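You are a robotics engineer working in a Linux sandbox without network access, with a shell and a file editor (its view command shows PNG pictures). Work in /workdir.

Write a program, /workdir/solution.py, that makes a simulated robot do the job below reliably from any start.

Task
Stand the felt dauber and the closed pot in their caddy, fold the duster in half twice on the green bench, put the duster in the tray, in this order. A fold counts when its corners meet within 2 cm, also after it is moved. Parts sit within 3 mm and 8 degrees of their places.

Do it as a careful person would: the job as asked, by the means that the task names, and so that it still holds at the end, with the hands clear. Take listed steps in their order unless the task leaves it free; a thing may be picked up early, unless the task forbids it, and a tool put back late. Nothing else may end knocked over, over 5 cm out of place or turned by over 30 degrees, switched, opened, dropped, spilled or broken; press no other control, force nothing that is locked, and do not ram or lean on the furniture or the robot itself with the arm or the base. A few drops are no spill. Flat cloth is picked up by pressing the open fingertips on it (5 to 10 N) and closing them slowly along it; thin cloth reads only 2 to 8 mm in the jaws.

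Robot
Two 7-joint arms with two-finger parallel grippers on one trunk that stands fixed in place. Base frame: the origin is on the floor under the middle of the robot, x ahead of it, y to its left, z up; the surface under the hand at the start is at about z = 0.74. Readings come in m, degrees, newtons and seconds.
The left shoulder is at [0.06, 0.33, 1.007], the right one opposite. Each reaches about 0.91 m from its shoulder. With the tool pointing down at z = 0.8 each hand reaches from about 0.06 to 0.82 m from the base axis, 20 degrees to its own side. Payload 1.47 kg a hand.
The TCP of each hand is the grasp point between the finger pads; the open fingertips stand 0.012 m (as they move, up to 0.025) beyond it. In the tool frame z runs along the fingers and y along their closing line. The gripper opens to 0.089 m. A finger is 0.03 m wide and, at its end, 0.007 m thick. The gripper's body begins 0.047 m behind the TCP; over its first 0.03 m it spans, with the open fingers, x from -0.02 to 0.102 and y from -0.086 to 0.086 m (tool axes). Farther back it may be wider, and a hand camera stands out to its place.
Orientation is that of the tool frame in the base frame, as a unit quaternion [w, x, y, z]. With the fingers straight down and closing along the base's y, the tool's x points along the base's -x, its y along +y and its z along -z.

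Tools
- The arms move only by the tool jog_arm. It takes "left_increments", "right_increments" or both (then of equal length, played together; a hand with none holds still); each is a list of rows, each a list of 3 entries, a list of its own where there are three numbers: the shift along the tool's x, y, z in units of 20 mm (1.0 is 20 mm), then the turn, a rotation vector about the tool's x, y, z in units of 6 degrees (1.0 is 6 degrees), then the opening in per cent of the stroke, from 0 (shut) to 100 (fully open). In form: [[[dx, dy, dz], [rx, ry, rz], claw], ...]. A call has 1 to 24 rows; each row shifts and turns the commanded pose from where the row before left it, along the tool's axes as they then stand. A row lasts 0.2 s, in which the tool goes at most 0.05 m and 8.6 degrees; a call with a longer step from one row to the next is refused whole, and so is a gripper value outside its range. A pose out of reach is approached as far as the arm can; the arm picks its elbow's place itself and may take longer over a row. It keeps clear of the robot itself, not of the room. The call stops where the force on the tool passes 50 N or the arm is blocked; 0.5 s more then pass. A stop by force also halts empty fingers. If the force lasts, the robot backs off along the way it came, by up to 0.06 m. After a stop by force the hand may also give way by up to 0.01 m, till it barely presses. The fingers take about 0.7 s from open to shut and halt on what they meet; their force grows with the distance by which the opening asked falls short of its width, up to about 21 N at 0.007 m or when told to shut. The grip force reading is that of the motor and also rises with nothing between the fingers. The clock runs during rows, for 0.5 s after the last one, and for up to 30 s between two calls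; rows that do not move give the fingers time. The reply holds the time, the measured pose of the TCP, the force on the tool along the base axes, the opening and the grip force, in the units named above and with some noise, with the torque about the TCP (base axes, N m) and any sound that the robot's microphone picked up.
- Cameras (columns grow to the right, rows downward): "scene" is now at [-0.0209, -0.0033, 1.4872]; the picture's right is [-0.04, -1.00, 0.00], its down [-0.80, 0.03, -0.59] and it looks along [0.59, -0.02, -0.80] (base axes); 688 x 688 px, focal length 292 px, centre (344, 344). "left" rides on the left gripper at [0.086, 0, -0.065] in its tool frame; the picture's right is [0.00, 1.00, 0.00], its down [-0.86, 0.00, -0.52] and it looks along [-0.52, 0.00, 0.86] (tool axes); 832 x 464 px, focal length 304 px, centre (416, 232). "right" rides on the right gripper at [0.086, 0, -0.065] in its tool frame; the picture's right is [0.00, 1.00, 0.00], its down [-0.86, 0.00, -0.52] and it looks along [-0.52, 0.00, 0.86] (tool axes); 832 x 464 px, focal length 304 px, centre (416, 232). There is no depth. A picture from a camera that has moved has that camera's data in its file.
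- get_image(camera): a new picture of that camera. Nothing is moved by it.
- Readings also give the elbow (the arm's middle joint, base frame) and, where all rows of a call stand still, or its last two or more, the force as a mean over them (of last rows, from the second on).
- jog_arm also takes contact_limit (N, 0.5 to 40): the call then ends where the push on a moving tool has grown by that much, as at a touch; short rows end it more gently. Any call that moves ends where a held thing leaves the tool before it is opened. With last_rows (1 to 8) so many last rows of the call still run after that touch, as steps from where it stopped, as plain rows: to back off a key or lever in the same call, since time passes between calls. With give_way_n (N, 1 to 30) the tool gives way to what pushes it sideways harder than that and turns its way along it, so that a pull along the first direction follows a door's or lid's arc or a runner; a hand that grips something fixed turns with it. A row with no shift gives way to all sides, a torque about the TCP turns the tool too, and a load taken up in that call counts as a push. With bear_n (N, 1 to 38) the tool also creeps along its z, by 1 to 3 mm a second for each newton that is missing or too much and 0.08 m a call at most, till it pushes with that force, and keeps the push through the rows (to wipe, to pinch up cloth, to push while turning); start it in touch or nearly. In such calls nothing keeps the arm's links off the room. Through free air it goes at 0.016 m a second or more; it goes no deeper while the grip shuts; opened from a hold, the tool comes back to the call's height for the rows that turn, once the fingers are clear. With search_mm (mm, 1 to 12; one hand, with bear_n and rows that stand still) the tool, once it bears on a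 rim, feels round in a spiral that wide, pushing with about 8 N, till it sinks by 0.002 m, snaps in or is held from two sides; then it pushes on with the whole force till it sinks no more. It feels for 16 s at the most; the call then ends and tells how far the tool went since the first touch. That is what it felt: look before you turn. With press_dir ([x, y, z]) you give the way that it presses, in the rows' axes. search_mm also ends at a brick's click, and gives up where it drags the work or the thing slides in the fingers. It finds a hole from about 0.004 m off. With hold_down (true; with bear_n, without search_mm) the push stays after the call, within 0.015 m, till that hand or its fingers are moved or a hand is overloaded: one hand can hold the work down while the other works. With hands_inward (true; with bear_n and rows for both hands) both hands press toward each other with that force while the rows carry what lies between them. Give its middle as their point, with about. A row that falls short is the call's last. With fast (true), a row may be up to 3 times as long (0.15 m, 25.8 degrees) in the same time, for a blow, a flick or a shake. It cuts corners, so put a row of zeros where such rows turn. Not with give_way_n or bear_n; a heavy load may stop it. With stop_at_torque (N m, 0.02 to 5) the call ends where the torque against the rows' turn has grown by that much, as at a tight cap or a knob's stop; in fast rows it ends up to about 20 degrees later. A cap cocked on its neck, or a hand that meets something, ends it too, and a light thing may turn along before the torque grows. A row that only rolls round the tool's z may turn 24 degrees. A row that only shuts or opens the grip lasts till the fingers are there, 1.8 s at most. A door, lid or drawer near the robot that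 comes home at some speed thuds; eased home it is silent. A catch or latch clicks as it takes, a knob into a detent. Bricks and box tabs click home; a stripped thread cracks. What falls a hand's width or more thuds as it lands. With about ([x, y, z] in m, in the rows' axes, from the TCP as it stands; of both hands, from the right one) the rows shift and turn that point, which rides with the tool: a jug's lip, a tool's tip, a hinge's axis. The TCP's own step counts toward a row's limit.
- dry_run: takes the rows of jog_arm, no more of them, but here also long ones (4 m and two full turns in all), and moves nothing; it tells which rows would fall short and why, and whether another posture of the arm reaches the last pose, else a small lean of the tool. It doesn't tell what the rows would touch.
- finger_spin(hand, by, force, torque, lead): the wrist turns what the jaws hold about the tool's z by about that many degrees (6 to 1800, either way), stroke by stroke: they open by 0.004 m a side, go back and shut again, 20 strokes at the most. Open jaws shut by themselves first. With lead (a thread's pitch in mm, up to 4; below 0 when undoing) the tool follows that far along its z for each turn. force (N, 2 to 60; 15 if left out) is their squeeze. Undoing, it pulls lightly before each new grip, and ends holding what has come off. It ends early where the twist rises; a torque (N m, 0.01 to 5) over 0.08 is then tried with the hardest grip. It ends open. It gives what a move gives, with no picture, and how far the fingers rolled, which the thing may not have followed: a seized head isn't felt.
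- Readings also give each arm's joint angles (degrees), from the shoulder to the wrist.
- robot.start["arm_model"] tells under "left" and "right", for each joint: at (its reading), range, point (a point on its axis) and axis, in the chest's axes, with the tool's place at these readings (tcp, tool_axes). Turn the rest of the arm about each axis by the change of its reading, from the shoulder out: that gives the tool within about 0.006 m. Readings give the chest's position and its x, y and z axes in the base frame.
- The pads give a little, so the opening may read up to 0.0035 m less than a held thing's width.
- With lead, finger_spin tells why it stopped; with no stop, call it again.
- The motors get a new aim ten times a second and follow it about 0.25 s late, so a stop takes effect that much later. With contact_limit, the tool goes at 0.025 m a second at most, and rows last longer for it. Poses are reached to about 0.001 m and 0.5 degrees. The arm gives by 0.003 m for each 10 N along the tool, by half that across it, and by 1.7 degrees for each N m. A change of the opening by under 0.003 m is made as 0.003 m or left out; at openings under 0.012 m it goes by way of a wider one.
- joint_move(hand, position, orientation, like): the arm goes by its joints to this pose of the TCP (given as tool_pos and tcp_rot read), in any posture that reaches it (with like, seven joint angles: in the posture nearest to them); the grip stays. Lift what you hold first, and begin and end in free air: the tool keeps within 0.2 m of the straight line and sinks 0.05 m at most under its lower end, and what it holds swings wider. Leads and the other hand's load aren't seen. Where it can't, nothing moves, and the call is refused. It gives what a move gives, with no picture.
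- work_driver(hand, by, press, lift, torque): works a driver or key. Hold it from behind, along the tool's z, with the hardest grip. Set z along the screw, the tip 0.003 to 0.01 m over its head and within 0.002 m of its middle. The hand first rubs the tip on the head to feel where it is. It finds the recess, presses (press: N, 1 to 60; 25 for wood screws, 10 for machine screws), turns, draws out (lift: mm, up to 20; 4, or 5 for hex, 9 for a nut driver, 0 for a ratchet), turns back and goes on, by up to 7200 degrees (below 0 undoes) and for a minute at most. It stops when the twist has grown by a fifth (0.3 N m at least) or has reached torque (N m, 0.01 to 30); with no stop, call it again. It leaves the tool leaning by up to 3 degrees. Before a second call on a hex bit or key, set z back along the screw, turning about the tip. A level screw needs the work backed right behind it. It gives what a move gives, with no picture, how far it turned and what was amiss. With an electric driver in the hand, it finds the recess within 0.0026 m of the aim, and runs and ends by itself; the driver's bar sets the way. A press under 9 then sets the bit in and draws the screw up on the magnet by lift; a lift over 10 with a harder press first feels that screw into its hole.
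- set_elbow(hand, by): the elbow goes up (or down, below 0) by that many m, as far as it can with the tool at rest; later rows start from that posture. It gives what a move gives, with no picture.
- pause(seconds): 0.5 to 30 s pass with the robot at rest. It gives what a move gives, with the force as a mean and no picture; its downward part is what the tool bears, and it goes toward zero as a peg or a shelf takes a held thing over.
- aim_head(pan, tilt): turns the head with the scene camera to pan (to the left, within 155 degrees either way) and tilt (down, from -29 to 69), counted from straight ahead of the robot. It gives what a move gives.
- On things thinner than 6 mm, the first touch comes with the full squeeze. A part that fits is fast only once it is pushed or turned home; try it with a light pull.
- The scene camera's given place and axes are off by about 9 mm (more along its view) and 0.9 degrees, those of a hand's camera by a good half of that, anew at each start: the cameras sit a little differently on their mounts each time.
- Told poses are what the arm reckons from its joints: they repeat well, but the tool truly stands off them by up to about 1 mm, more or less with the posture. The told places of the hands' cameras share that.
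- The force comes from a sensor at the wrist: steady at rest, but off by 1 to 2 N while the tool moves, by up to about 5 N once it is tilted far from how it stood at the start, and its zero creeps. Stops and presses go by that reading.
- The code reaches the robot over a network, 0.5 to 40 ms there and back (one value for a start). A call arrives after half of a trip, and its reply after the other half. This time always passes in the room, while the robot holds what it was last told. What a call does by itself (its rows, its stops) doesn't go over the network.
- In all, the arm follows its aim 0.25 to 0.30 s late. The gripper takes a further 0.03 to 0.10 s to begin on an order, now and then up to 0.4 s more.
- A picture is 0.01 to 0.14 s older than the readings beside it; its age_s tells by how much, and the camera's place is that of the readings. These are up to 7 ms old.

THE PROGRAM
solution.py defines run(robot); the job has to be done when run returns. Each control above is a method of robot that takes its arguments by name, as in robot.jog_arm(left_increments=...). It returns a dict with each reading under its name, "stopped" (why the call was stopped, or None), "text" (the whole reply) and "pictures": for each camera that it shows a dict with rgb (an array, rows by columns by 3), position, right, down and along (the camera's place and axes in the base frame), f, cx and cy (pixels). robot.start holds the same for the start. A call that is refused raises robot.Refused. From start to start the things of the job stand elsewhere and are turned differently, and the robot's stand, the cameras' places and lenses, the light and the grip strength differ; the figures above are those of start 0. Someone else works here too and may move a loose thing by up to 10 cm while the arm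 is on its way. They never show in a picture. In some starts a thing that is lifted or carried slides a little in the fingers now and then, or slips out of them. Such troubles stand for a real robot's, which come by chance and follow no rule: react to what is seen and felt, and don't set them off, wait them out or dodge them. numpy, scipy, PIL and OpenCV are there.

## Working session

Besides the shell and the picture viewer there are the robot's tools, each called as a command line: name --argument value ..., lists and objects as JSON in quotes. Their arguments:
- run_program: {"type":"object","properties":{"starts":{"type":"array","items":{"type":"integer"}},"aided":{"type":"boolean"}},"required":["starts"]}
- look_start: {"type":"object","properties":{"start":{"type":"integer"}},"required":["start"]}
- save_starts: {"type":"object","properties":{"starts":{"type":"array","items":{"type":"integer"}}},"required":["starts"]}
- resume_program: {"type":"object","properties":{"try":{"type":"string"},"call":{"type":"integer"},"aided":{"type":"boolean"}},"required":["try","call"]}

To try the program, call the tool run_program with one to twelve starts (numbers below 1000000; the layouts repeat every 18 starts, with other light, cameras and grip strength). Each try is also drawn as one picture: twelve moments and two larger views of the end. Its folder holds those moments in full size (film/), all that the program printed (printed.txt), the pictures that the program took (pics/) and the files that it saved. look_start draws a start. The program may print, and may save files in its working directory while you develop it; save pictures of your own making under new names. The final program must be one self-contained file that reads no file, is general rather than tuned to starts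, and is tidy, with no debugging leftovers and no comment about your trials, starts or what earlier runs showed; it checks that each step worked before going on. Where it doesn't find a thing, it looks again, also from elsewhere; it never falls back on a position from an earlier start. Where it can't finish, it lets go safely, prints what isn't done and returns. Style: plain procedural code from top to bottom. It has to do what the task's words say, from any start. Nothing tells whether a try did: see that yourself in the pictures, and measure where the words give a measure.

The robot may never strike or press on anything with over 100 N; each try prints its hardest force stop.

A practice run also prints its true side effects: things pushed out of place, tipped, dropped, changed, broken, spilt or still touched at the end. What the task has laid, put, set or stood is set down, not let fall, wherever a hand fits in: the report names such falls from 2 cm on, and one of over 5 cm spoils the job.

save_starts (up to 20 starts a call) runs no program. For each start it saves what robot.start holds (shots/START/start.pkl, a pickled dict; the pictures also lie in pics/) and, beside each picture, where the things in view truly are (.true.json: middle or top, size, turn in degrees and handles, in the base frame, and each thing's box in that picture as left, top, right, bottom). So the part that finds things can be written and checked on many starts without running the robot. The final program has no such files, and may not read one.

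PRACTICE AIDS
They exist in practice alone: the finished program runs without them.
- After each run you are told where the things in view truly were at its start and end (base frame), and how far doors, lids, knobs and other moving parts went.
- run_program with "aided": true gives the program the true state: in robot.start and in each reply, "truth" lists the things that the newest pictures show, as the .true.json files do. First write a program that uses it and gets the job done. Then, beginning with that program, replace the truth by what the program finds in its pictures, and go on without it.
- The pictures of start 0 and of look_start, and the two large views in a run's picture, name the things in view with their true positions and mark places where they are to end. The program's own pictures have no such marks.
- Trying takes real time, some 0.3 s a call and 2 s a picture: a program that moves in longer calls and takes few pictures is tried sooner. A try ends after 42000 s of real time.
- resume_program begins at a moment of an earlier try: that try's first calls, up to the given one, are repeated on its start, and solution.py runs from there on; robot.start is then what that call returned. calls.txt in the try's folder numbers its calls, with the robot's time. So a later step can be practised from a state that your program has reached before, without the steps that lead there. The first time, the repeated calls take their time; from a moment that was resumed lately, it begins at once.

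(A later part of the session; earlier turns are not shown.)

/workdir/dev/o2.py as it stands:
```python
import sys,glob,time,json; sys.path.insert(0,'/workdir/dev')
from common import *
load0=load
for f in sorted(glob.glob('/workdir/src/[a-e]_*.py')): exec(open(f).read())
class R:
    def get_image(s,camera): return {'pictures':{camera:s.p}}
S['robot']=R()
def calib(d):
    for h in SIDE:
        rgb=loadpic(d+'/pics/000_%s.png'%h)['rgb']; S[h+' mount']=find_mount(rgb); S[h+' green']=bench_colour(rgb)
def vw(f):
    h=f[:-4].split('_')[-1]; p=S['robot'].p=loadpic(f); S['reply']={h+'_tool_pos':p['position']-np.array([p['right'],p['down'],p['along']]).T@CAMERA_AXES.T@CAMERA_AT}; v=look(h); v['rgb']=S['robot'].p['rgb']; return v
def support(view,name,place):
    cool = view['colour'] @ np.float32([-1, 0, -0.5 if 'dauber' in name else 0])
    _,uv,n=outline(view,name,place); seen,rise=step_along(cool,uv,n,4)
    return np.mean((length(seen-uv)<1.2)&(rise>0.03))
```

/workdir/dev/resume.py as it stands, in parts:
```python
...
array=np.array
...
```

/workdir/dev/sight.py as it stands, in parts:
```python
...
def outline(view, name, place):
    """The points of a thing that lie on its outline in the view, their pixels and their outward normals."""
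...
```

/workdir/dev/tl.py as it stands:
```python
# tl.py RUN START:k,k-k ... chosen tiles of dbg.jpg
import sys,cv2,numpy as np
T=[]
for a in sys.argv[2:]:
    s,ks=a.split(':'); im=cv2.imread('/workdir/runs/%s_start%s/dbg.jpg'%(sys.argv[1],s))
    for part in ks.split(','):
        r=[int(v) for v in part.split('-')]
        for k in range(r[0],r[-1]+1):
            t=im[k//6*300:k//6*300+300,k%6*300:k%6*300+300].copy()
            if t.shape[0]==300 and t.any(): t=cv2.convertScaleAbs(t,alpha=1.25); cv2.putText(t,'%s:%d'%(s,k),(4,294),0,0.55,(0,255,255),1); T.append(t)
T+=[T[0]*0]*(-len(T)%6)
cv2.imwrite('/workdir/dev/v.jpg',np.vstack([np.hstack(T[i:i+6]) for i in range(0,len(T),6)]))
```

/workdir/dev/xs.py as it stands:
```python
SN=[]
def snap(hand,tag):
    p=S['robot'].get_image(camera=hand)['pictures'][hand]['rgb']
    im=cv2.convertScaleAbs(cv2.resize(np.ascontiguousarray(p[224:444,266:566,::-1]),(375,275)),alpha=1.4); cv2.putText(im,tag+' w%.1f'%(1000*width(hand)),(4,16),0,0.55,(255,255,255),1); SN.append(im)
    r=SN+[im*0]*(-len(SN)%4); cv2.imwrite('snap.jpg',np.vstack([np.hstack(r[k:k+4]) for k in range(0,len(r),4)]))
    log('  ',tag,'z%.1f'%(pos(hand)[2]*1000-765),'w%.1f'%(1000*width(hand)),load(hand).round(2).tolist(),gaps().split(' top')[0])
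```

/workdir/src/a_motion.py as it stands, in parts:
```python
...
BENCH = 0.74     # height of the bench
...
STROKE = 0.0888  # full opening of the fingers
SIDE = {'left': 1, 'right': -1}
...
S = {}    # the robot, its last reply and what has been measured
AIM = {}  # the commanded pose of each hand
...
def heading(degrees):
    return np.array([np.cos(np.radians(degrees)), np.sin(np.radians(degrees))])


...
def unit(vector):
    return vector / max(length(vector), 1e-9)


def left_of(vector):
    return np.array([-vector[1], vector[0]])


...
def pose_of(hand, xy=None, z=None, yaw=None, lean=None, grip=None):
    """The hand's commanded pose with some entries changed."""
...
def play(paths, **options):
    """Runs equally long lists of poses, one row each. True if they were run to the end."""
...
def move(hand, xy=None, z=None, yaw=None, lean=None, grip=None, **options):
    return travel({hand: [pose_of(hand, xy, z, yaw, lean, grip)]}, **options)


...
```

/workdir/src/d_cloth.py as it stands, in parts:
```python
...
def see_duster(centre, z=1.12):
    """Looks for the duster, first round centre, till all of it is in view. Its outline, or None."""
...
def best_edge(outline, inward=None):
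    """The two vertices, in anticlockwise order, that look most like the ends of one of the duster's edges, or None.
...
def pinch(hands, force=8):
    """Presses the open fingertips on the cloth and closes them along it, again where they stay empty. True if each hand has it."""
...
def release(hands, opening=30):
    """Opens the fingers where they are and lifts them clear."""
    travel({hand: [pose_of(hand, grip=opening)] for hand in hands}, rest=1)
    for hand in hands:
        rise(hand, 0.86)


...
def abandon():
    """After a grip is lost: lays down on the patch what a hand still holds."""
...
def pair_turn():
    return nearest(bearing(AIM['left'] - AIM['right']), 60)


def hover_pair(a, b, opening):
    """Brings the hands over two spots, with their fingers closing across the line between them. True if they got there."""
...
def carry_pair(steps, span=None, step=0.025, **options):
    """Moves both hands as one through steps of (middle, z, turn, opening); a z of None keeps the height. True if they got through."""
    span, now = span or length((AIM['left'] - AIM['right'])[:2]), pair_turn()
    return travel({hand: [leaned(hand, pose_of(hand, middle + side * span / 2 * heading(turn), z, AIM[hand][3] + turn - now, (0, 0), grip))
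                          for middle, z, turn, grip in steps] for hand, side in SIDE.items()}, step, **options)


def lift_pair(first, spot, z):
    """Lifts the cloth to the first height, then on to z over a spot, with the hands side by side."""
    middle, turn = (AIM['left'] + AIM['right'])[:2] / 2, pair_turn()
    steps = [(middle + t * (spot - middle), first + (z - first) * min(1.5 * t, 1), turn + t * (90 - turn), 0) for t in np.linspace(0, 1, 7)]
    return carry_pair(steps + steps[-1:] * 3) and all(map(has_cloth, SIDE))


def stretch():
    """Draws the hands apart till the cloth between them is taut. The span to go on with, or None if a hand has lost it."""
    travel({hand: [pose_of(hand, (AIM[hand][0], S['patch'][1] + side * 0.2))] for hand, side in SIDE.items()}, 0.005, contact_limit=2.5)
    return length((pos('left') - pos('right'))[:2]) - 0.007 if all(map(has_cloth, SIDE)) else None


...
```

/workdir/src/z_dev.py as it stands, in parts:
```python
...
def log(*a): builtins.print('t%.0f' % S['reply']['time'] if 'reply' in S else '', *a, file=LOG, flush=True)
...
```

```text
truly, at the end (base frame, m): caddy middle [0.445, -0.147, 0.748], turned -100.0 degrees; turned pot middle [0.45, -0.119, 0.763], turned 165.0 degrees; turned lid middle [0.45, -0.119, 0.79], turned 44.0 degrees; felt dauber middle [0.437, -0.189, 0.771], turned -131.0 degrees; duster middle [0.598, 0.204, 0.743], its own corners [[0.486, 0.37, 0.741], [0.714, 0.336, 0.748], [0.719, 0.044, 0.741], [0.478, 0.057, 0.741]], 81% lying open; green bench top [0.64, -0.27, 0.74], turned 180.0 degrees; tray top [0.642, -0.118, 0.745], turned -76.0 degrees; maple pillar middle [0.412, -0.467, 0.822], turned -90.0 degrees; maple pillar middle [0.412, -0.419, 0.822], turned -90.0 degrees; fan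 shaft middle [0.358, -0.734, 0.825], turned -90.0 degrees; turned tree middle [0.358, -0.546, 0.783], turned -90.0 degrees; turned tree middle [0.358, -0.593, 0.783], turned -90.0 degrees; turned tree middle [0.358, -0.64, 0.783], turned -90.0 degrees; red candle middle [0.358, -0.467, 0.78], turned -90.0 degrees; maple pillar middle [0.412, -0.371, 0.822], turned -90.0 degrees; turned tree middle [0.358, -0.687, 0.783], turned -90.0 degrees
truly, parts that move: postal carton right bottom flap turns from 90 (shut) to 0 (open) degrees: -0 at the start, -0 to -0 on the way, -0 at the end; postal carton right wall turns from 90 (shut) to 0 (open) degrees: 2 at the start, 2 to 2 on the way, 2 at the end; postal carton back bottom flap turns from 90 (shut) to 0 (open) degrees: 0 at the start, 0 to 0 on the way, 0 at the end; postal carton back wall turns from 90 (shut) to 0 (open) degrees: 178 at the start, 178 to 178 on the way, 178 at the end; postal carton back top flap turns from 90 (shut) to 0 (open) degrees: 0 at the start, 0 to 0 on the way, 0 at the end; postal carton front bottom flap turns from 90 (shut) to 0 (open) degrees: 0 at the start, 0 to 0 on the way, 0 at the end; postal carton left bottom flap turns from 90 (shut) to 0 (open) degrees: 0 at the start, 0 to 0 on the way, 0 at the end
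Not done: time.

start 71: the program ran to its end; ended at 427 s after 243 calls; force stops 0; side effects: none; picture: runs/073_start71/film.png
truly, at the start (base frame, m): caddy middle [0.446, -0.238, 0.748], turned -93.0 degrees; turned pot middle [0.414, -0.117, 0.759], turned -85.0 degrees; turned lid middle [0.338, -0.058, 0.756], turned 94.0 degrees; felt dauber middle [0.444, -0.362, 0.767], turned -46.0 degrees; duster middle [0.421, 0.124, 0.755], its own corners [[0.469, 0.142, 0.741], [0.524, 0.085, 0.765], [0.32, 0.093, 0.742], [0.384, 0.208, 0.741]], 28% lying open; green bench top [0.64, -0.37, 0.74], turned 180.0 degrees; tray top [0.646, -0.225, 0.745], turned -66.0 degrees; maple pillar middle [0.412, -0.423, 0.822], turned -90.0 degrees; maple pillar middle [0.412, -0.471, 0.822], turned -90.0 degrees; red candle middle [0.358, -0.423, 0.78], turned -90.0 degrees; maple pillar middle [0.412, -0.519, 0.822], turned -90.0 degrees; red candle middle [0.358, -0.471, 0.78], turned -90.0 degrees; maple pillar middle [0.412, -0.567, 0.822], turned -90.0 degrees; red candle middle [0.358, -0.519, 0.78], turned -90.0 degrees; pillar rack middle [0.385, -0.495, 0.752], turned -90.0 degrees; tray middle [0.646, -0.225, 0.755], turned -66.0 degrees
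truly, at the end (base frame, m): caddy middle [0.446, -0.237, 0.748], turned -92.0 degrees; turned pot middle [0.447, -0.209, 0.763], turned -81.0 degrees; turned lid middle [0.448, -0.209, 0.79], turned 96.0 degrees; felt dauber middle [0.444, -0.28, 0.771], turned -48.0 degrees; duster middle [0.641, -0.212, 0.749], its own corners [[0.674, -0.121, 0.75], [0.67, -0.113, 0.746], [0.674, -0.116, 0.746], [0.672, -0.113, 0.746]], 26% lying open; green bench top [0.64, -0.37, 0.74], turned 180.0 degrees; tray top [0.646, -0.225, 0.745], turned -66.0 degrees; maple pillar middle [0.412, -0.567, 0.822], turned -90.0 degrees; maple pillar middle [0.412, -0.519, 0.822], turned -90.0 degrees; maple pillar middle [0.412, -0.471, 0.822], turned -90.0 degrees; maple pillar middle [0.412, -0.423, 0.822], turned -90.0 degrees; red candle middle [0.358, -0.567, 0.78], turned -90.0 degrees; red candle middle [0.358, -0.519, 0.78], turned -90.0 degrees; turned tree middle [0.358, -0.646, 0.783], turned -90.0 degrees; red candle middle [0.358, -0.471, 0.78], turned -90.0 degrees; postal carton back bottom flap middle [0.391, 0.6, 0.751], turned to 0.0 degrees (shut 90.0, open 0.0)
truly, parts that move: postal carton right bottom flap turns from 90 (shut) to 0 (open) degrees: -0 at the start, -0 to -0 on the way, -0 at the end; postal carton right wall turns from 90 (shut) to 0 (open) degrees: 2 at the start, 2 to 2 on the way, 2 at the end; postal carton back bottom flap turns from 90 (shut) to 0 (open) degrees: 0 at the start, 0 to 0 on the way, 0 at the end; postal carton back wall turns from 90 (shut) to 0 (open) degrees: 178 at the start, 178 to 178 on the way, 178 at the end; postal carton back top flap turns from 90 (shut) to 0 (open) degrees: 0 at the start, 0 to 0 on the way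, 0 at the end; postal carton front bottom flap turns from 90 (shut) to 0 (open) degrees: 0 at the start, 0 to 0 on the way, 0 at the end; postal carton left bottom flap turns from 90 (shut) to 0 (open) degrees: 0 at the start, 0 to 0 on the way, 0 at the end; postal carton left wall turns from 90 (shut) to 0 (open) degrees: 2 at the start, 2 to 2 on the way, 2 at the end
Done.

start 72: the program ran to its end; ended at 812 s after 433 calls; force stops 0; side effects: none; picture: runs/073_start72/film.png
truly, at the start (base frame, m): caddy middle [0.496, -0.263, 0.748], turned -86.0 degrees; turned pot middle [0.501, -0.103, 0.759], turned -87.0 degrees; turned lid middle [0.41, -0.083, 0.756], turned -51.0 degrees; felt dauber middle [0.403, -0.231, 0.767], turned -127.0 degrees; duster middle [0.547, 0.089, 0.759], its own corners [[0.579, 0.126, 0.743], [0.646, 0.093, 0.761], [0.447, 0.03, 0.741], [0.511, 0.157, 0.744]], 25% lying open; green bench top [0.69, -0.37, 0.74], turned 180.0 degrees; tray top [0.69, -0.236, 0.745], turned -115.0 degrees; maple pillar middle [0.462, -0.423, 0.822], turned -90.0 degrees; maple pillar middle [0.462, -0.471, 0.822], turned -90.0 degrees; red candle middle [0.408, -0.423, 0.78], turned -90.0 degrees; maple pillar middle [0.462, -0.519, 0.822], turned -90.0 degrees; red candle middle [0.408, -0.471, 0.78], turned -90.0 degrees; red candle middle [0.408, -0.519, 0.78], turned -90.0 degrees; maple pillar middle [0.462, -0.567, 0.822], turned -90.0 degrees; pillar rack middle [0.435, -0.495, 0.752], turned -90.0 degrees; tray middle [0.69, -0.236, 0.755], turned -115.0 degrees
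truly, at the end (base frame, m): caddy middle [0.497, -0.264, 0.748], turned -86.0 degrees; turned pot middle [0.496, -0.236, 0.763], turned -87.0 degrees; turned lid middle [0.496, -0.236, 0.79], turned -54.0 degrees; felt dauber middle [0.5, -0.306, 0.771], turned -127.0 degrees; duster middle [0.695, -0.213, 0.749], its own corners [[0.786, -0.171, 0.747], [0.783, -0.181, 0.757], [0.787, -0.172, 0.751], [0.779, -0.169, 0.769]], 25% lying open; green bench top [0.69, -0.37, 0.74], turned 180.0 degrees; tray top [0.69, -0.236, 0.745], turned -115.0 degrees; maple pillar middle [0.462, -0.567, 0.822], turned -90.0 degrees; maple pillar middle [0.462, -0.519, 0.822], turned -90.0 degrees; maple pillar middle [0.462, -0.471, 0.822], turned -90.0 degrees; maple pillar middle [0.462, -0.423, 0.822], turned -90.0 degrees; red candle middle [0.408, -0.567, 0.78], turned -90.0 degrees; red candle middle [0.408, -0.519, 0.78], turned -90.0 degrees; turned tree middle [0.408, -0.646, 0.783], turned -90.0 degrees; red candle middle [0.408, -0.471, 0.78], turned -90.0 degrees; turned tree middle [0.408, -0.693, 0.783], turned -90.0 degrees
truly, parts that move: postal carton right bottom flap turns from 90 (shut) to 0 (open) degrees: -0 at the start, -0 to -0 on the way, -0 at the end; postal carton back bottom flap turns from 90 (shut) to 0 (open) degrees: 0 at the start, 0 to 0 on the way, 0 at the end; postal carton right wall turns from 90 (shut) to 0 (open) degrees: 2 at the start, 2 to 2 on the way, 2 at the end; postal carton back wall turns from 90 (shut) to 0 (open) degrees: 178 at the start, 178 to 178 on the way, 178 at the end; postal carton back top flap turns from 90 (shut) to 0 (open) degrees: 0 at the start, 0 to 0 on the way, 0 at the end; postal carton front bottom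 flap turns from 90 (shut) to 0 (open) degrees: 0 at the start, 0 to 0 on the way, 0 at the end; postal carton left bottom flap turns from 90 (shut) to 0 (open) degrees: 0 at the start, 0 to 0 on the way, 0 at the end; postal carton left wall turns from 90 (shut) to 0 (open) degrees: 2 at the start, 2 to 2 on the way, 2 at the end
Done.

start 77: the program ran to its end; ended at 1057 s after 513 calls; force stops 0; side effects: none; picture: runs/073_start77/film.png
truly, at the start (base frame, m): caddy middle [0.511, -0.266, 0.748], turned -82.0 degrees; turned pot middle [0.378, -0.12, 0.759], turned 31.0 degrees; turned lid middle [0.373, -0.261, 0.756], turned -38.0 degrees; felt dauber middle [0.516, -0.116, 0.767], turned -38.0 degrees; duster middle [0.598, 0.041, 0.76], its own corners [[0.625, 0.08, 0.742], [0.69, 0.018, 0.755], [0.502, -0.021, 0.741], [0.567, 0.115, 0.742]], 26% lying open; green bench top [0.69, -0.37, 0.74], turned -180.0 degrees; tray top [0.707, -0.244, 0.745], turned -70.0 degrees; maple pillar middle [0.462, -0.423, 0.822], turned -90.0 degrees; maple pillar middle [0.462, -0.471, 0.822], turned -90.0 degrees; maple pillar middle [0.462, -0.519, 0.822], turned -90.0 degrees; red candle middle [0.408, -0.423, 0.78], turned -90.0 degrees; red candle middle [0.408, -0.471, 0.78], turned -90.0 degrees; maple pillar middle [0.462, -0.567, 0.822], turned -90.0 degrees; red candle middle [0.408, -0.519, 0.78], turned -90.0 degrees; pillar rack middle [0.435, -0.495, 0.752], turned -90.0 degrees; vane wheel middle [0.628, -0.48, 0.763], turned -90.0 degrees
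truly, at the end (base frame, m): caddy middle [0.512, -0.265, 0.748], turned -83.0 degrees; turned pot middle [0.509, -0.237, 0.763], turned 31.0 degrees; turned lid middle [0.509, -0.237, 0.79], turned -37.0 degrees; felt dauber middle [0.516, -0.308, 0.771], turned -37.0 degrees; duster middle [0.658, 0.066, 0.744], its own corners [[0.767, 0.226, 0.741], [0.77, -0.063, 0.75], [0.57, -0.082, 0.741], [0.519, 0.196, 0.741]], 80% lying open; green bench top [0.69, -0.37, 0.74], turned -180.0 degrees; tray top [0.707, -0.244, 0.745], turned -70.0 degrees; maple pillar middle [0.462, -0.567, 0.822], turned -90.0 degrees; maple pillar middle [0.462, -0.519, 0.822], turned -90.0 degrees; maple pillar middle [0.462, -0.471, 0.822], turned -90.0 degrees; maple pillar middle [0.462, -0.423, 0.822], turned -90.0 degrees; red candle middle [0.408, -0.567, 0.78], turned -90.0 degrees; red candle middle [0.408, -0.519, 0.78], turned -90.0 degrees; turned tree middle [0.408, -0.646, 0.783], turned -90.0 degrees; red candle middle [0.408, -0.471, 0.78], turned -90.0 degrees; turned tree middle [0.408, -0.693, 0.783], turned -90.0 degrees
truly, parts that move: postal carton back bottom flap turns from 90 (shut) to 0 (open) degrees: 0 at the start, 0 to 0 on the way, 0 at the end; postal carton back wall turns from 90 (shut) to 0 (open) degrees: 178 at the start, 178 to 178 on the way, 178 at the end; postal carton back top flap turns from 90 (shut) to 0 (open) degrees: 0 at the start, 0 to 0 on the way, 0 at the end; postal carton front bottom flap turns from 90 (shut) to 0 (open) degrees: 0 at the start, 0 to 0 on the way, 0 at the end; postal carton left bottom flap turns from 90 (shut) to 0 (open) degrees: 0 at the start, 0 to 0 on the way, 0 at the end; postal carton left wall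 turns from 90 (shut) to 0 (open) degrees: 2 at the start, 2 to 2 on the way, 2 at the end; postal carton left top flap turns from 90 (shut) to 0 (open) degrees: 0 at the start, 0 to 0 on the way, 0 at the end
Not done: time.

start 78: the program ran to its end; ended at 492 s after 271 calls; force stops 0; side effects: none; picture: runs/073_start78/film.png
truly, at the start (base frame, m): caddy middle [0.502, -0.127, 0.748], turned -113.0 degrees; turned pot middle [0.394, -0.167, 0.759], turned 98.0 degrees; turned lid middle [0.402, -0.294, 0.756], turned -164.0 degrees; felt dauber middle [0.409, -0.109, 0.767], turned 7.0 degrees; duster middle [0.532, 0.132, 0.764], its own corners [[0.552, 0.165, 0.74], [0.623, 0.13, 0.757], [0.443, 0.057, 0.742], [0.479, 0.193, 0.741]], 25% lying open; green bench top [0.69, -0.32, 0.74], turned 180.0 degrees; tray top [0.704, -0.176, 0.745], turned -94.0 degrees; maple pillar middle [0.462, -0.373, 0.822], turned -90.0 degrees; red candle middle [0.408, -0.373, 0.78], turned -90.0 degrees; maple pillar middle [0.462, -0.421, 0.822], turned -90.0 degrees; red candle middle [0.408, -0.421, 0.78], turned -90.0 degrees; maple pillar middle [0.462, -0.469, 0.822], turned -90.0 degrees; red candle middle [0.408, -0.469, 0.78], turned -90.0 degrees; pillar rack middle [0.435, -0.445, 0.752], turned -90.0 degrees; maple pillar middle [0.462, -0.517, 0.822], turned -90.0 degrees; red candle middle [0.408, -0.517, 0.78], turned -90.0 degrees
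truly, at the end (base frame, m): caddy middle [0.502, -0.126, 0.748], turned -113.0 degrees; turned pot middle [0.513, -0.099, 0.763], turned 98.0 degrees; turned lid middle [0.514, -0.099, 0.79], turned -164.0 degrees; felt dauber middle [0.485, -0.165, 0.771], turned 8.0 degrees; duster middle [0.697, -0.158, 0.748], its own corners [[0.767, -0.09, 0.751], [0.768, -0.08, 0.745], [0.771, -0.081, 0.746], [0.771, -0.09, 0.749]], 26% lying open; green bench top [0.69, -0.32, 0.74], turned 180.0 degrees; tray top [0.704, -0.176, 0.745], turned -94.0 degrees; maple pillar middle [0.462, -0.517, 0.822], turned -90.0 degrees; maple pillar middle [0.462, -0.469, 0.822], turned -90.0 degrees; maple pillar middle [0.462, -0.421, 0.822], turned -90.0 degrees; turned tree middle [0.408, -0.596, 0.783], turned -90.0 degrees; red candle middle [0.408, -0.517, 0.78], turned -90.0 degrees; turned tree middle [0.408, -0.643, 0.783], turned -90.0 degrees; red candle middle [0.408, -0.469, 0.78], turned -90.0 degrees; fan shaft middle [0.408, -0.784, 0.825], turned -90.0 degrees; maple pillar middle [0.462, -0.373, 0.822], turned -90.0 degrees
truly, parts that move: postal carton right bottom flap turns from 90 (shut) to 0 (open) degrees: -0 at the start, -0 to -0 on the way, -0 at the end; postal carton back bottom flap turns from 90 (shut) to 0 (open) degrees: 0 at the start, 0 to 0 on the way, 0 at the end; postal carton right wall turns from 90 (shut) to 0 (open) degrees: 2 at the start, 2 to 2 on the way, 2 at the end; postal carton back wall turns from 90 (shut) to 0 (open) degrees: 178 at the start, 178 to 178 on the way, 178 at the end; postal carton right top flap turns from 90 (shut) to 0 (open) degrees: -0 at the start, -0 to -0 on the way, -0 at the end; postal carton back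 top flap turns from 90 (shut) to 0 (open) degrees: 0 at the start, 0 to 0 on the way, 0 at the end; postal carton front bottom flap turns from 90 (shut) to 0 (open) degrees: 0 at the start, 0 to 0 on the way, 0 at the end; postal carton left bottom flap turns from 90 (shut) to 0 (open) degrees: 0 at the start, 0 to 0 on the way, 0 at the end
Done.

start 80: the program ran to its end; ended at 786 s after 409 calls; force stops 0; side effects: none; picture: runs/073_start80/film.png
truly, at the start (base frame, m): caddy middle [0.555, -0.335, 0.748], turned -90.0 degrees; turned pot middle [0.569, -0.099, 0.759], turned 23.0 degrees; turned lid middle [0.452, -0.361, 0.756], turned -164.0 degrees; felt dauber middle [0.513, -0.217, 0.767], turned -41.0 degrees; duster middle [0.57, 0.064, 0.757], its own corners [[0.614, 0.089, 0.741], [0.664, 0.023, 0.756], [0.46, 0.037, 0.741], [0.566, 0.152, 0.741]], 29% lying open; green bench top [0.74, -0.42, 0.74], turned 180.0 degrees; tray top [0.739, -0.306, 0.745], turned -83.0 degrees; maple pillar middle [0.512, -0.473, 0.822], turned -90.0 degrees; maple pillar middle [0.512, -0.521, 0.822], turned -90.0 degrees; red candle middle [0.458, -0.473, 0.78], turned -90.0 degrees; maple pillar middle [0.512, -0.569, 0.822], turned -90.0 degrees; red candle middle [0.458, -0.521, 0.78], turned -90.0 degrees; red candle middle [0.458, -0.569, 0.78], turned -90.0 degrees; pillar rack middle [0.485, -0.545, 0.752], turned -90.0 degrees; maple pillar middle [0.512, -0.617, 0.822], turned -90.0 degrees; tray middle [0.739, -0.306, 0.755], turned -83.0 degrees
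truly, at the end (base frame, m): caddy middle [0.557, -0.335, 0.748], turned -90.0 degrees; turned pot middle [0.557, -0.307, 0.763], turned 23.0 degrees; turned lid middle [0.558, -0.307, 0.79], turned -164.0 degrees; felt dauber middle [0.556, -0.377, 0.771], turned -38.0 degrees; duster middle [0.735, -0.282, 0.749], its own corners [[0.803, -0.2, 0.747], [0.808, -0.204, 0.747], [0.795, -0.202, 0.754], [0.79, -0.21, 0.756]], 25% lying open; green bench top [0.74, -0.42, 0.74], turned 180.0 degrees; tray top [0.739, -0.306, 0.745], turned -83.0 degrees; maple pillar middle [0.512, -0.569, 0.822], turned -90.0 degrees; maple pillar middle [0.512, -0.521, 0.822], turned -90.0 degrees; maple pillar middle [0.512, -0.617, 0.822], turned -90.0 degrees; maple pillar middle [0.512, -0.473, 0.822], turned -90.0 degrees; red candle middle [0.458, -0.569, 0.78], turned -90.0 degrees; red candle middle [0.458, -0.521, 0.78], turned -90.0 degrees; red candle middle [0.458, -0.617, 0.78], turned -90.0 degrees; red candle middle [0.458, -0.473, 0.78], turned -90.0 degrees; turned tree middle [0.458, -0.696, 0.783], turned -90.0 degrees
truly, parts that move: postal carton right bottom flap turns from 90 (shut) to 0 (open) degrees: -0 at the start, -0 to -0 on the way, -0 at the end; postal carton back bottom flap turns from 90 (shut) to 0 (open) degrees: 0 at the start, 0 to 0 on the way, 0 at the end; postal carton back wall turns from 90 (shut) to 0 (open) degrees: 178 at the start, 178 to 178 on the way, 178 at the end; postal carton front bottom flap turns from 90 (shut) to 0 (open) degrees: 0 at the start, 0 to 0 on the way, 0 at the end; postal carton left bottom flap turns from 90 (shut) to 0 (open) degrees: 0 at the start, 0 to 0 on the way, 0 at the end; postal carton left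 wall turns from 90 (shut) to 0 (open) degrees: 2 at the start, 2 to 2 on the way, 2 at the end; postal carton back top flap turns from 90 (shut) to 0 (open) degrees: 0 at the start, 0 to 0 on the way, 0 at the end; postal carton left top flap turns from 90 (shut) to 0 (open) degrees: 0 at the start, 0 to 0 on the way, 0 at the end
Done.

start 81: the program ran to its end; ended at 1034 s after 500 calls; force stops 0; side effects: none; picture: runs/073_start81/film.png
truly, at the start (base frame, m): caddy middle [0.55, -0.15, 0.748], turned -90.0 degrees; turned pot middle [0.454, -0.072, 0.759], turned 52.0 degrees; turned lid middle [0.629, 0.04, 0.756], turned -150.0 degrees; felt dauber middle [0.463, -0.211, 0.767], turned 125.0 degrees; duster middle [0.57, 0.16, 0.759], its own corners [[0.598, 0.207, 0.743], [0.664, 0.144, 0.766], [0.479, 0.098, 0.741], [0.52, 0.248, 0.743]], 28% lying open; green bench top [0.74, -0.27, 0.74], turned 180.0 degrees; tray top [0.726, -0.149, 0.745], turned -101.0 degrees; maple pillar middle [0.512, -0.323, 0.822], turned -90.0 degrees; red candle middle [0.458, -0.323, 0.78], turned -90.0 degrees; maple pillar middle [0.512, -0.371, 0.822], turned -90.0 degrees; red candle middle [0.458, -0.371, 0.78], turned -90.0 degrees; maple pillar middle [0.512, -0.419, 0.822], turned -90.0 degrees; red candle middle [0.458, -0.419, 0.78], turned -90.0 degrees; pillar rack middle [0.485, -0.395, 0.752], turned -90.0 degrees; red tape gun middle [0.604, 0.5, 0.769], turned 0.0 degrees; maple pillar middle [0.512, -0.467, 0.822], turned -90.0 degrees
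truly, at the end (base frame, m): caddy middle [0.549, -0.149, 0.748], turned -89.0 degrees; turned pot middle [0.55, -0.121, 0.763], turned 51.0 degrees; turned lid middle [0.55, -0.121, 0.79], turned -148.0 degrees; felt dauber middle [0.551, -0.193, 0.771], turned 126.0 degrees; duster middle [0.712, -0.128, 0.75], its own corners [[0.78, -0.063, 0.766], [0.783, -0.074, 0.751], [0.779, -0.058, 0.766], [0.78, -0.059, 0.765]], 25% lying open; green bench top [0.74, -0.27, 0.74], turned 180.0 degrees; tray top [0.726, -0.149, 0.745], turned -101.0 degrees; fan shaft middle [0.458, -0.734, 0.825], turned -90.0 degrees; maple pillar middle [0.512, -0.467, 0.822], turned -90.0 degrees; turned tree middle [0.458, -0.546, 0.783], turned -90.0 degrees; turned tree middle [0.458, -0.593, 0.783], turned -90.0 degrees; turned tree middle [0.458, -0.64, 0.783], turned -90.0 degrees; maple pillar middle [0.512, -0.419, 0.822], turned -90.0 degrees; red candle middle [0.458, -0.467, 0.78], turned -90.0 degrees; turned tree middle [0.458, -0.687, 0.783], turned -90.0 degrees; red candle middle [0.458, -0.419, 0.78], turned -90.0 degrees
truly, parts that move: postal carton back bottom flap turns from 90 (shut) to 0 (open) degrees: 0 at the start, 0 to 0 on the way, 0 at the end; postal carton back wall turns from 90 (shut) to 0 (open) degrees: 178 at the start, 178 to 178 on the way, 178 at the end; postal carton back top flap turns from 90 (shut) to 0 (open) degrees: 0 at the start, 0 to 0 on the way, 0 at the end; postal carton front bottom flap turns from 90 (shut) to 0 (open) degrees: 0 at the start, 0 to 0 on the way, 0 at the end
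Not done: time.

start 83: the program ran to its end; ended at 120 s after 101 calls; force stops 0; side effects: none; picture: runs/073_start83/film.png
truly, at the start (base frame, m): caddy middle [0.335, -0.141, 0.748], turned -95.0 degrees; turned pot middle [0.237, -0.301, 0.759], turned 61.0 degrees; turned lid middle [0.231, -0.189, 0.756], turned -128.0 degrees; felt dauber middle [0.345, -0.034, 0.767], turned 106.0 degrees; duster middle [0.373, 0.157, 0.758], its own corners [[0.406, 0.203, 0.741], [0.467, 0.12, 0.763], [0.27, 0.104, 0.741], [0.341, 0.233, 0.741]], 27% lying open; green bench top [0.54, -0.32, 0.74], turned 180.0 degrees; tray top [0.54, -0.164, 0.745], turned -68.0 degrees; maple pillar middle [0.312, -0.373, 0.822], turned -90.0 degrees; maple pillar middle [0.312, -0.421, 0.822], turned -90.0 degrees; maple pillar middle [0.312, -0.469, 0.822], turned -90.0 degrees; vane wheel middle [0.478, -0.43, 0.763], turned -90.0 degrees; maple pillar middle [0.312, -0.517, 0.822], turned -90.0 degrees; red candle middle [0.258, -0.373, 0.78], turned -90.0 degrees; red candle middle [0.258, -0.421, 0.78], turned -90.0 degrees; pillar rack middle [0.285, -0.445, 0.752], turned -90.0 degrees; red candle middle [0.258, -0.469, 0.78], turned -90.0 degrees
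truly, at the end (base frame, m): caddy middle [0.336, -0.139, 0.748], turned -95.0 degrees; turned pot middle [0.237, -0.301, 0.759], turned 61.0 degrees; turned lid middle [0.231, -0.189, 0.756], turned -128.0 degrees; felt dauber middle [0.333, -0.175, 0.767], turned -176.0 degrees; duster middle [0.373, 0.157, 0.758], its own corners [[0.406, 0.203, 0.741], [0.467, 0.12, 0.763], [0.27, 0.104, 0.741], [0.341, 0.233, 0.741]], 27% lying open; green bench top [0.54, -0.32, 0.74], turned 180.0 degrees; tray top [0.54, -0.164, 0.745], turned -68.0 degrees; maple pillar middle [0.312, -0.517, 0.822], turned -90.0 degrees; maple pillar middle [0.312, -0.469, 0.822], turned -90.0 degrees; maple pillar middle [0.312, -0.421, 0.822], turned -90.0 degrees; red tape gun middle [0.404, 0.45, 0.769], turned 0.0 degrees; pyramid base middle [0.445, -0.64, 0.755], turned -90.0 degrees; postal carton right wall middle [0.38, 0.62, 0.744], turned to 2.0 degrees (shut 90.0, open 0.0); postal carton back wall middle [0.38, 0.65, 0.751], turned to 178.0 degrees (shut 90.0, open 0.0); maple pillar middle [0.312, -0.373, 0.822], turned -90.0 degrees; postal carton back top flap middle [0.469, 0.65, 0.751], turned to 0.0 degrees (shut 90.0, open 0.0)
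truly, parts that move: postal carton right wall turns from 90 (shut) to 0 (open) degrees: 2 at the start, 2 to 2 on the way, 2 at the end; postal carton back wall turns from 90 (shut) to 0 (open) degrees: 178 at the start, 178 to 178 on the way, 178 at the end; postal carton back top flap turns from 90 (shut) to 0 (open) degrees: 0 at the start, 0 to 0 on the way, 0 at the end; postal carton right bottom flap turns from 90 (shut) to 0 (open) degrees: -0 at the start, -0 to -0 on the way, -0 at the end; postal carton back bottom flap turns from 90 (shut) to 0 (open) degrees: 0 at the start, 0 to 0 on the way, 0 at the end; postal carton left wall turns from 90 (shut) to 0 (open) degrees: 2 at the start, 2 to 2 on the way, 2 at the end; postal carton left top flap turns from 90 (shut) to 0 (open) degrees: 0 at the start, 0 to 0 on the way, 0 at the end
Not done: the dauber is not in its place, and the steps after that are left.

start 84: the program ran to its end; ended at 1046 s after 501 calls; force stops 0; side effects: none; picture: runs/073_start84/film.png
truly, at the start (base frame, m): caddy middle [0.362, -0.191, 0.748], turned -90.0 degrees; turned pot middle [0.374, -0.062, 0.759], turned 154.0 degrees; turned lid middle [0.27, -0.208, 0.756], turned 119.0 degrees; felt dauber middle [0.294, -0.285, 0.767], turned 69.0 degrees; duster middle [0.426, 0.143, 0.76], its own corners [[0.452, 0.2, 0.741], [0.522, 0.138, 0.761], [0.326, 0.075, 0.741], [0.396, 0.222, 0.741]], 27% lying open; green bench top [0.54, -0.32, 0.74], turned 180.0 degrees; tray top [0.554, -0.215, 0.745], turned -93.0 degrees; maple pillar middle [0.312, -0.373, 0.822], turned -90.0 degrees; maple pillar middle [0.312, -0.421, 0.822], turned -90.0 degrees; maple pillar middle [0.312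, -0.469, 0.822], turned -90.0 degrees; red candle middle [0.258, -0.373, 0.78], turned -90.0 degrees; maple pillar middle [0.312, -0.517, 0.822], turned -90.0 degrees; vane wheel middle [0.478, -0.43, 0.763], turned -90.0 degrees; red candle middle [0.258, -0.421, 0.78], turned -90.0 degrees; tray middle [0.554, -0.215, 0.755], turned -93.0 degrees; pillar rack middle [0.285, -0.445, 0.752], turned -90.0 degrees
truly, at the end (base frame, m): caddy middle [0.363, -0.191, 0.748], turned -90.0 degrees; turned pot middle [0.363, -0.163, 0.763], turned 154.0 degrees; turned lid middle [0.364, -0.163, 0.79], turned 120.0 degrees; felt dauber middle [0.363, -0.234, 0.771], turned 69.0 degrees; duster middle [0.586, 0.089, 0.742], its own corners [[0.732, 0.245, 0.741], [0.725, -0.058, 0.753], [0.466, -0.067, 0.741], [0.462, 0.237, 0.741]], 87% lying open; green bench top [0.54, -0.32, 0.74], turned 180.0 degrees; tray top [0.554, -0.215, 0.745], turned -93.0 degrees; maple pillar middle [0.312, -0.517, 0.822], turned -90.0 degrees; maple pillar middle [0.312, -0.469, 0.822], turned -90.0 degrees; maple pillar middle [0.312, -0.421, 0.822], turned -90.0 degrees; red tape gun middle [0.404, 0.45, 0.769], turned 0.0 degrees; pyramid base middle [0.445, -0.64, 0.755], turned -90.0 degrees; postal carton right wall middle [0.38, 0.62, 0.744], turned to 2.0 degrees (shut 90.0, open 0.0); maple pillar middle [0.312, -0.373, 0.822], turned -90.0 degrees; postal carton back wall middle [0.38, 0.65, 0.751], turned to 178.0 degrees (shut 90.0, open 0.0); turned tree middle [0.258, -0.596, 0.783], turned -90.0 degrees
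truly, parts that move: postal carton right wall turns from 90 (shut) to 0 (open) degrees: 2 at the start, 2 to 2 on the way, 2 at the end; postal carton back wall turns from 90 (shut) to 0 (open) degrees: 178 at the start, 178 to 178 on the way, 178 at the end; postal carton right top flap turns from 90 (shut) to 0 (open) degrees: -0 at the start, -0 to -0 on the way, -0 at the end; postal carton back top flap turns from 90 (shut) to 0 (open) degrees: 0 at the start, 0 to 0 on the way, 0 at the end; postal carton right bottom flap turns from 90 (shut) to 0 (open) degrees: -0 at the start, -0 to -0 on the way, -0 at the end; postal carton back bottom flap turns from 90 (shut) to 0 (open) degrees: 0 at the start, 0 to 0 on the way, 0 at the end; postal carton left wall turns from 90 (shut) to 0 (open) degrees: 2 at the start, 2 to 2 on the way, 2 at the end; postal carton left top flap turns from 90 (shut) to 0 (open) degrees: 0 at the start, 0 to 0 on the way, 0 at the end
Not done: time.
```

```bash
cd /workdir; python3 dev/ls.py 073
```

```text
67 [0:.30] S [1:.60] S [2:.78] S [3:.87] U [4:.99] F1 [5:.52 g7,19] PE(d42 w6.7>6.7) F2 [6:.27 g10 s8,2] pat [7:.27 g10 s10,2] slide [8:.27 g10 s8,1] PE(d50 w12.3>12.3) draw_in [9:.29 g32 s5,5] smooth [10:.29 g33 s3,5] lay_in_tray do_job
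68 [0:.28] S [1:.69] S [2:.82] S [3:.94] U [4:1.00] F1 [5:.53 g6,8] PE(d42 w7.0>7.0) F2 [6:.27 g10 s2,8] pat [7:.28 g11 s0,8] slide [8:.28 g11 s0,2] PE(d50 w11.1>11.1) draw_in [9:.28 g23 s16,4] smooth [10:.28 g21 s18,3] smooth [11:.28 g20 s18,4] smooth [12:.27 g17 s12,1] smooth [13:.27 g14 s6,1] lay_in_tray do_job
69 [0:.28] S [1:.71] S [2:.91] U [3:1.01] F1 [4:.52 g6,6] PE(d42 w4.4>4.4) F2 [5:.27 g26 s25,8] pat [6:.26 g11 s1,1] slide [7:.26 g12 s1,2] PE(d50 w11.5>11.5) draw_in [8:.31 g61 s15,14] smooth [9:.30 g49 s43,22] smooth [10:.29 g45 s39,22] smooth [11:.29 g43 s38,22] smooth [12:.29 g41 s36,21] smooth [13:.29 g38 s37,21] smooth [14:.28 g36 s31,24] lay_in_tray [15:.23 g36] [16:.28 g36 s32,22] p5.5 p5.3 p2.1 K [17:.30] short short abandon S [18:.19] short short S [19:.20] p0.0,2.1 S [20:.17] p2.3 K [21:.31] S [22:.43] S [23:.92] U [24:.97] S [25:.91] U
70 [0:.31] S [1:.74] S [2:.89] U [3:.93] S [4:.85] S [5:.87] U [6:.92] S [7:.84] S [8:.86] U [9:.91] S [10:.74] S [11:.81] abandon S [12:.59] S [13:.74] S [14:.86] U [15:.94] S [16:.83] S [17:.83] S [18:.76] S
71 [0:.28] S [1:.68] S [2:.88] U [3:1.00] F1 [4:.52 g5,7] PE(d42 w2.3>2.3) F2 [5:.26 g65 s26,8] pat [6:.27 g13 s1,7] slide [7:.27 g13 s26,10] PE(d50 w7.2>7.2) draw_in [8:.27 g10 s10,8] smooth [9:.27 g10 s1,8] lay_in_tray do_job
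72 [0:.26] S [1:.76] S [2:.83] S [3:.86] U [4:.92] S [5:.86] U [6:.93] S [7:.86] U [8:.98] S [9:.94] U [10:1.03] F1 [11:.53 g5,10] PE(d42 w6.7>6.7) F2 [12:.26 g34 s2,10] pat [13:.27 g23 s9,14] slide [14:.28 g23 s13,20] PE(d50 w8.1>8.1) draw_in [15:.26 g23 s15,8] smooth [16:.27 g23 s16,6] smooth [17:.26 g19 s14,2] smooth [18:.26 g17 s13,1] smooth [19:.26 g20 s12,0] smooth [20:.26 g23 s10,1] lay_in_tray do_job
77 [0:.28] S [1:.73] S [2:.93] U [3:.96] S [4:.88] U [5:.97] S [6:.85] S [7:.82] S [8:.88] U [9:.90] S [10:.90] U [11:.96] S [12:.90] U [13:.94] S [14:.81] S [15:.81] S [16:.76] short S [17:.83] S [18:.80] S
78 [0:.25] S [1:.35] short S [2:.83] S [3:.94] U [4:1.02] F1 [5:.52 g8,18] PE(d42 w6.8>6.8) F2 [6:.27 g21 s9,6] pat [7:.28 g17 s2,5] slide [8:.27 g16 s8,8] PE(d50 w11.6>11.6) draw_in [9:.28 g16 s16,9] smooth [10:.28 g16 s16,10] smooth [11:.27 g12 s11,11] lay_in_tray do_job
80 [0:.30] S [1:.69] S [2:.89] U [3:.94] S [4:.86] S [5:.87] U [6:.93] S [7:.87] U [8:.95] S [9:.89] U [10:1.02] F1 [11:.53 g5,10] PE(d42 w2.4>2.4) F2 [12:.27 g53 s48,20] pat [13:.26 g23 s14,11] slide [14:.26 g23 s14,12] PE(d50 w2.7>2.7) draw_in [15:.26 g22 s16,10] smooth [16:.27 g22 s14,10] smooth [17:.27 g21 s13,9] smooth [18:.26 g21 s10,8] lay_in_tray do_job
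81 [0:.29] short S [1:.67] S [2:.91] U [3:.91] S [4:.82] short S [5:.86] U [6:.89] S [7:.82] S [8:.85] S [9:.82] short S [10:.88] U [11:.90] S [12:.83] short S [13:.91] U [14:.99] short S [15:.94] U [16:1.01] F1 [17:.53 g2,5] PE(d42 w6.0>6.0) F2 [18:.26 g12 s8,1] pat [19:.26 g12 s7,1] slide [20:.26 g11 s9,1] PE(d50 w7.2>7.2) draw_in
83 STOW dauber False do_job
84 [0:.27] S [1:.71] S [2:.89] U [3:.94] S [4:.90] U [5:1.02] F1 [6:.53 g2,14] PE(d42 w12.0>12.0) F2 [7:.36] S [8:.34] abandon S [9:.33] S [10:.43] S [11:.76] S [12:.76] S [13:.77] S [14:.84] S [15:.81] S [16:.85] S [17:.86] U [18:.94] S
```

```bash
cd /workdir; python3 dev/tl.py 073 70:2-10 77:2-10 81:2-7
```

```text
(no output)
```

View /workdir/dev/v.jpg

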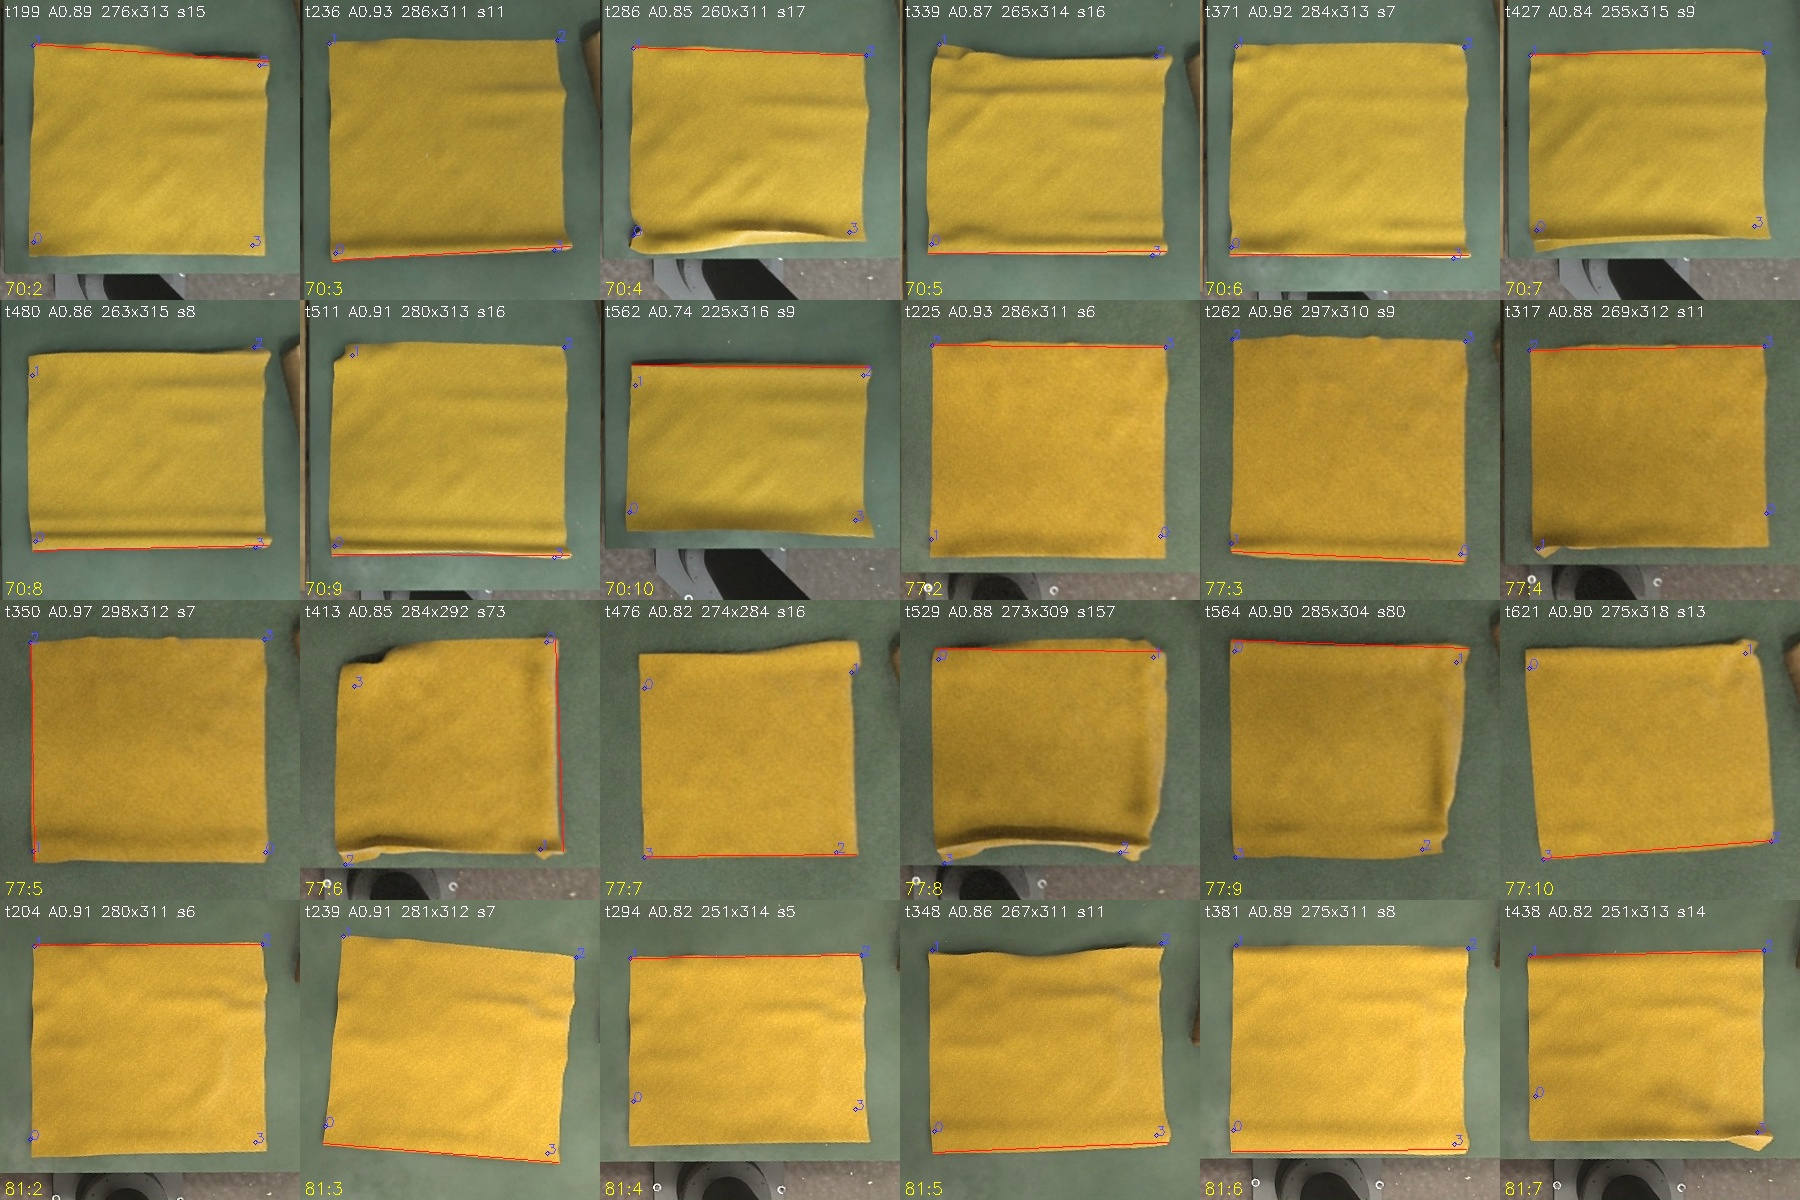

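```bash
cd /workdir/dev; cat xs.py > x13.py; cat >> x13.py <<'E'
def spread3(outline,a,b,deep,opening,back,pics=True):
    inward = left_of(unit(outline[b[0]] - outline[a[0]]))
    if not (hover_pair(*[outline[i] + 0.029 * halving + deep * inward for i, _, halving in (a, b)], opening) and pinch(SIDE, 8)):
        return release(SIDE)
    way = heading(0 if inward @ left_of(heading(pair_turn())) > 0 else 180)
    end = np.array([min(S['patch'][0] + 0.15, 0.71) if way[0] > 0 else max(S['corner'][0] + 0.1, 0.36), S['patch'][1]])
    span = lift_pair(0.82, end - 0.27 * way, 1.06) and stretch()
    slope = ((-0.28, 1.04), (-0.25, 0.99), (-0.02, 0.8), (back, 0.795))
    if not (span and carry_pair([(end + s * way, z, 90, 0) for s, z in slope], span)):
        return abandon()
    if pics: snap('left','over')
    carry_pair([(end, 0.772, 90, 0)], span, 0.008)
    for hand in SIDE: move(hand, z=BENCH + 0.008, step=0.005, contact_limit=3)
    if pics: snap('left','touch')
    play({hand: [pose_of(hand, AIM[hand][:2] + opening/200*STROKE * part * way, grip=opening * part) for part in np.r_[0, 0, 0, np.linspace(0, 1, 8), 1]] for hand in SIDE}, bear_n=5)
    if pics: snap('left','open')
    play({hand: [pose_of(hand, AIM[hand][:2] + 0.03 * part * way) for part in np.linspace(0, 1, 4)] for hand in SIDE}, bear_n=4)
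    if pics: snap('left','drag')
    release(SIDE, opening)
    S['hem'] = way
def experiment():
    o=see_duster(S['patch'])
    for v in ((0.02,45,0.012),(0.02,45,0.012),(0.03,45,0.02),(0.012,40,0.005)):
        log('variant',v); spread3(o,*best_edge(o),*v); o=see_duster(S['patch'])
E
python3 resume.py 073_start70 1 x13.py
```

```text
['96 148.5 s get_image\n']
```

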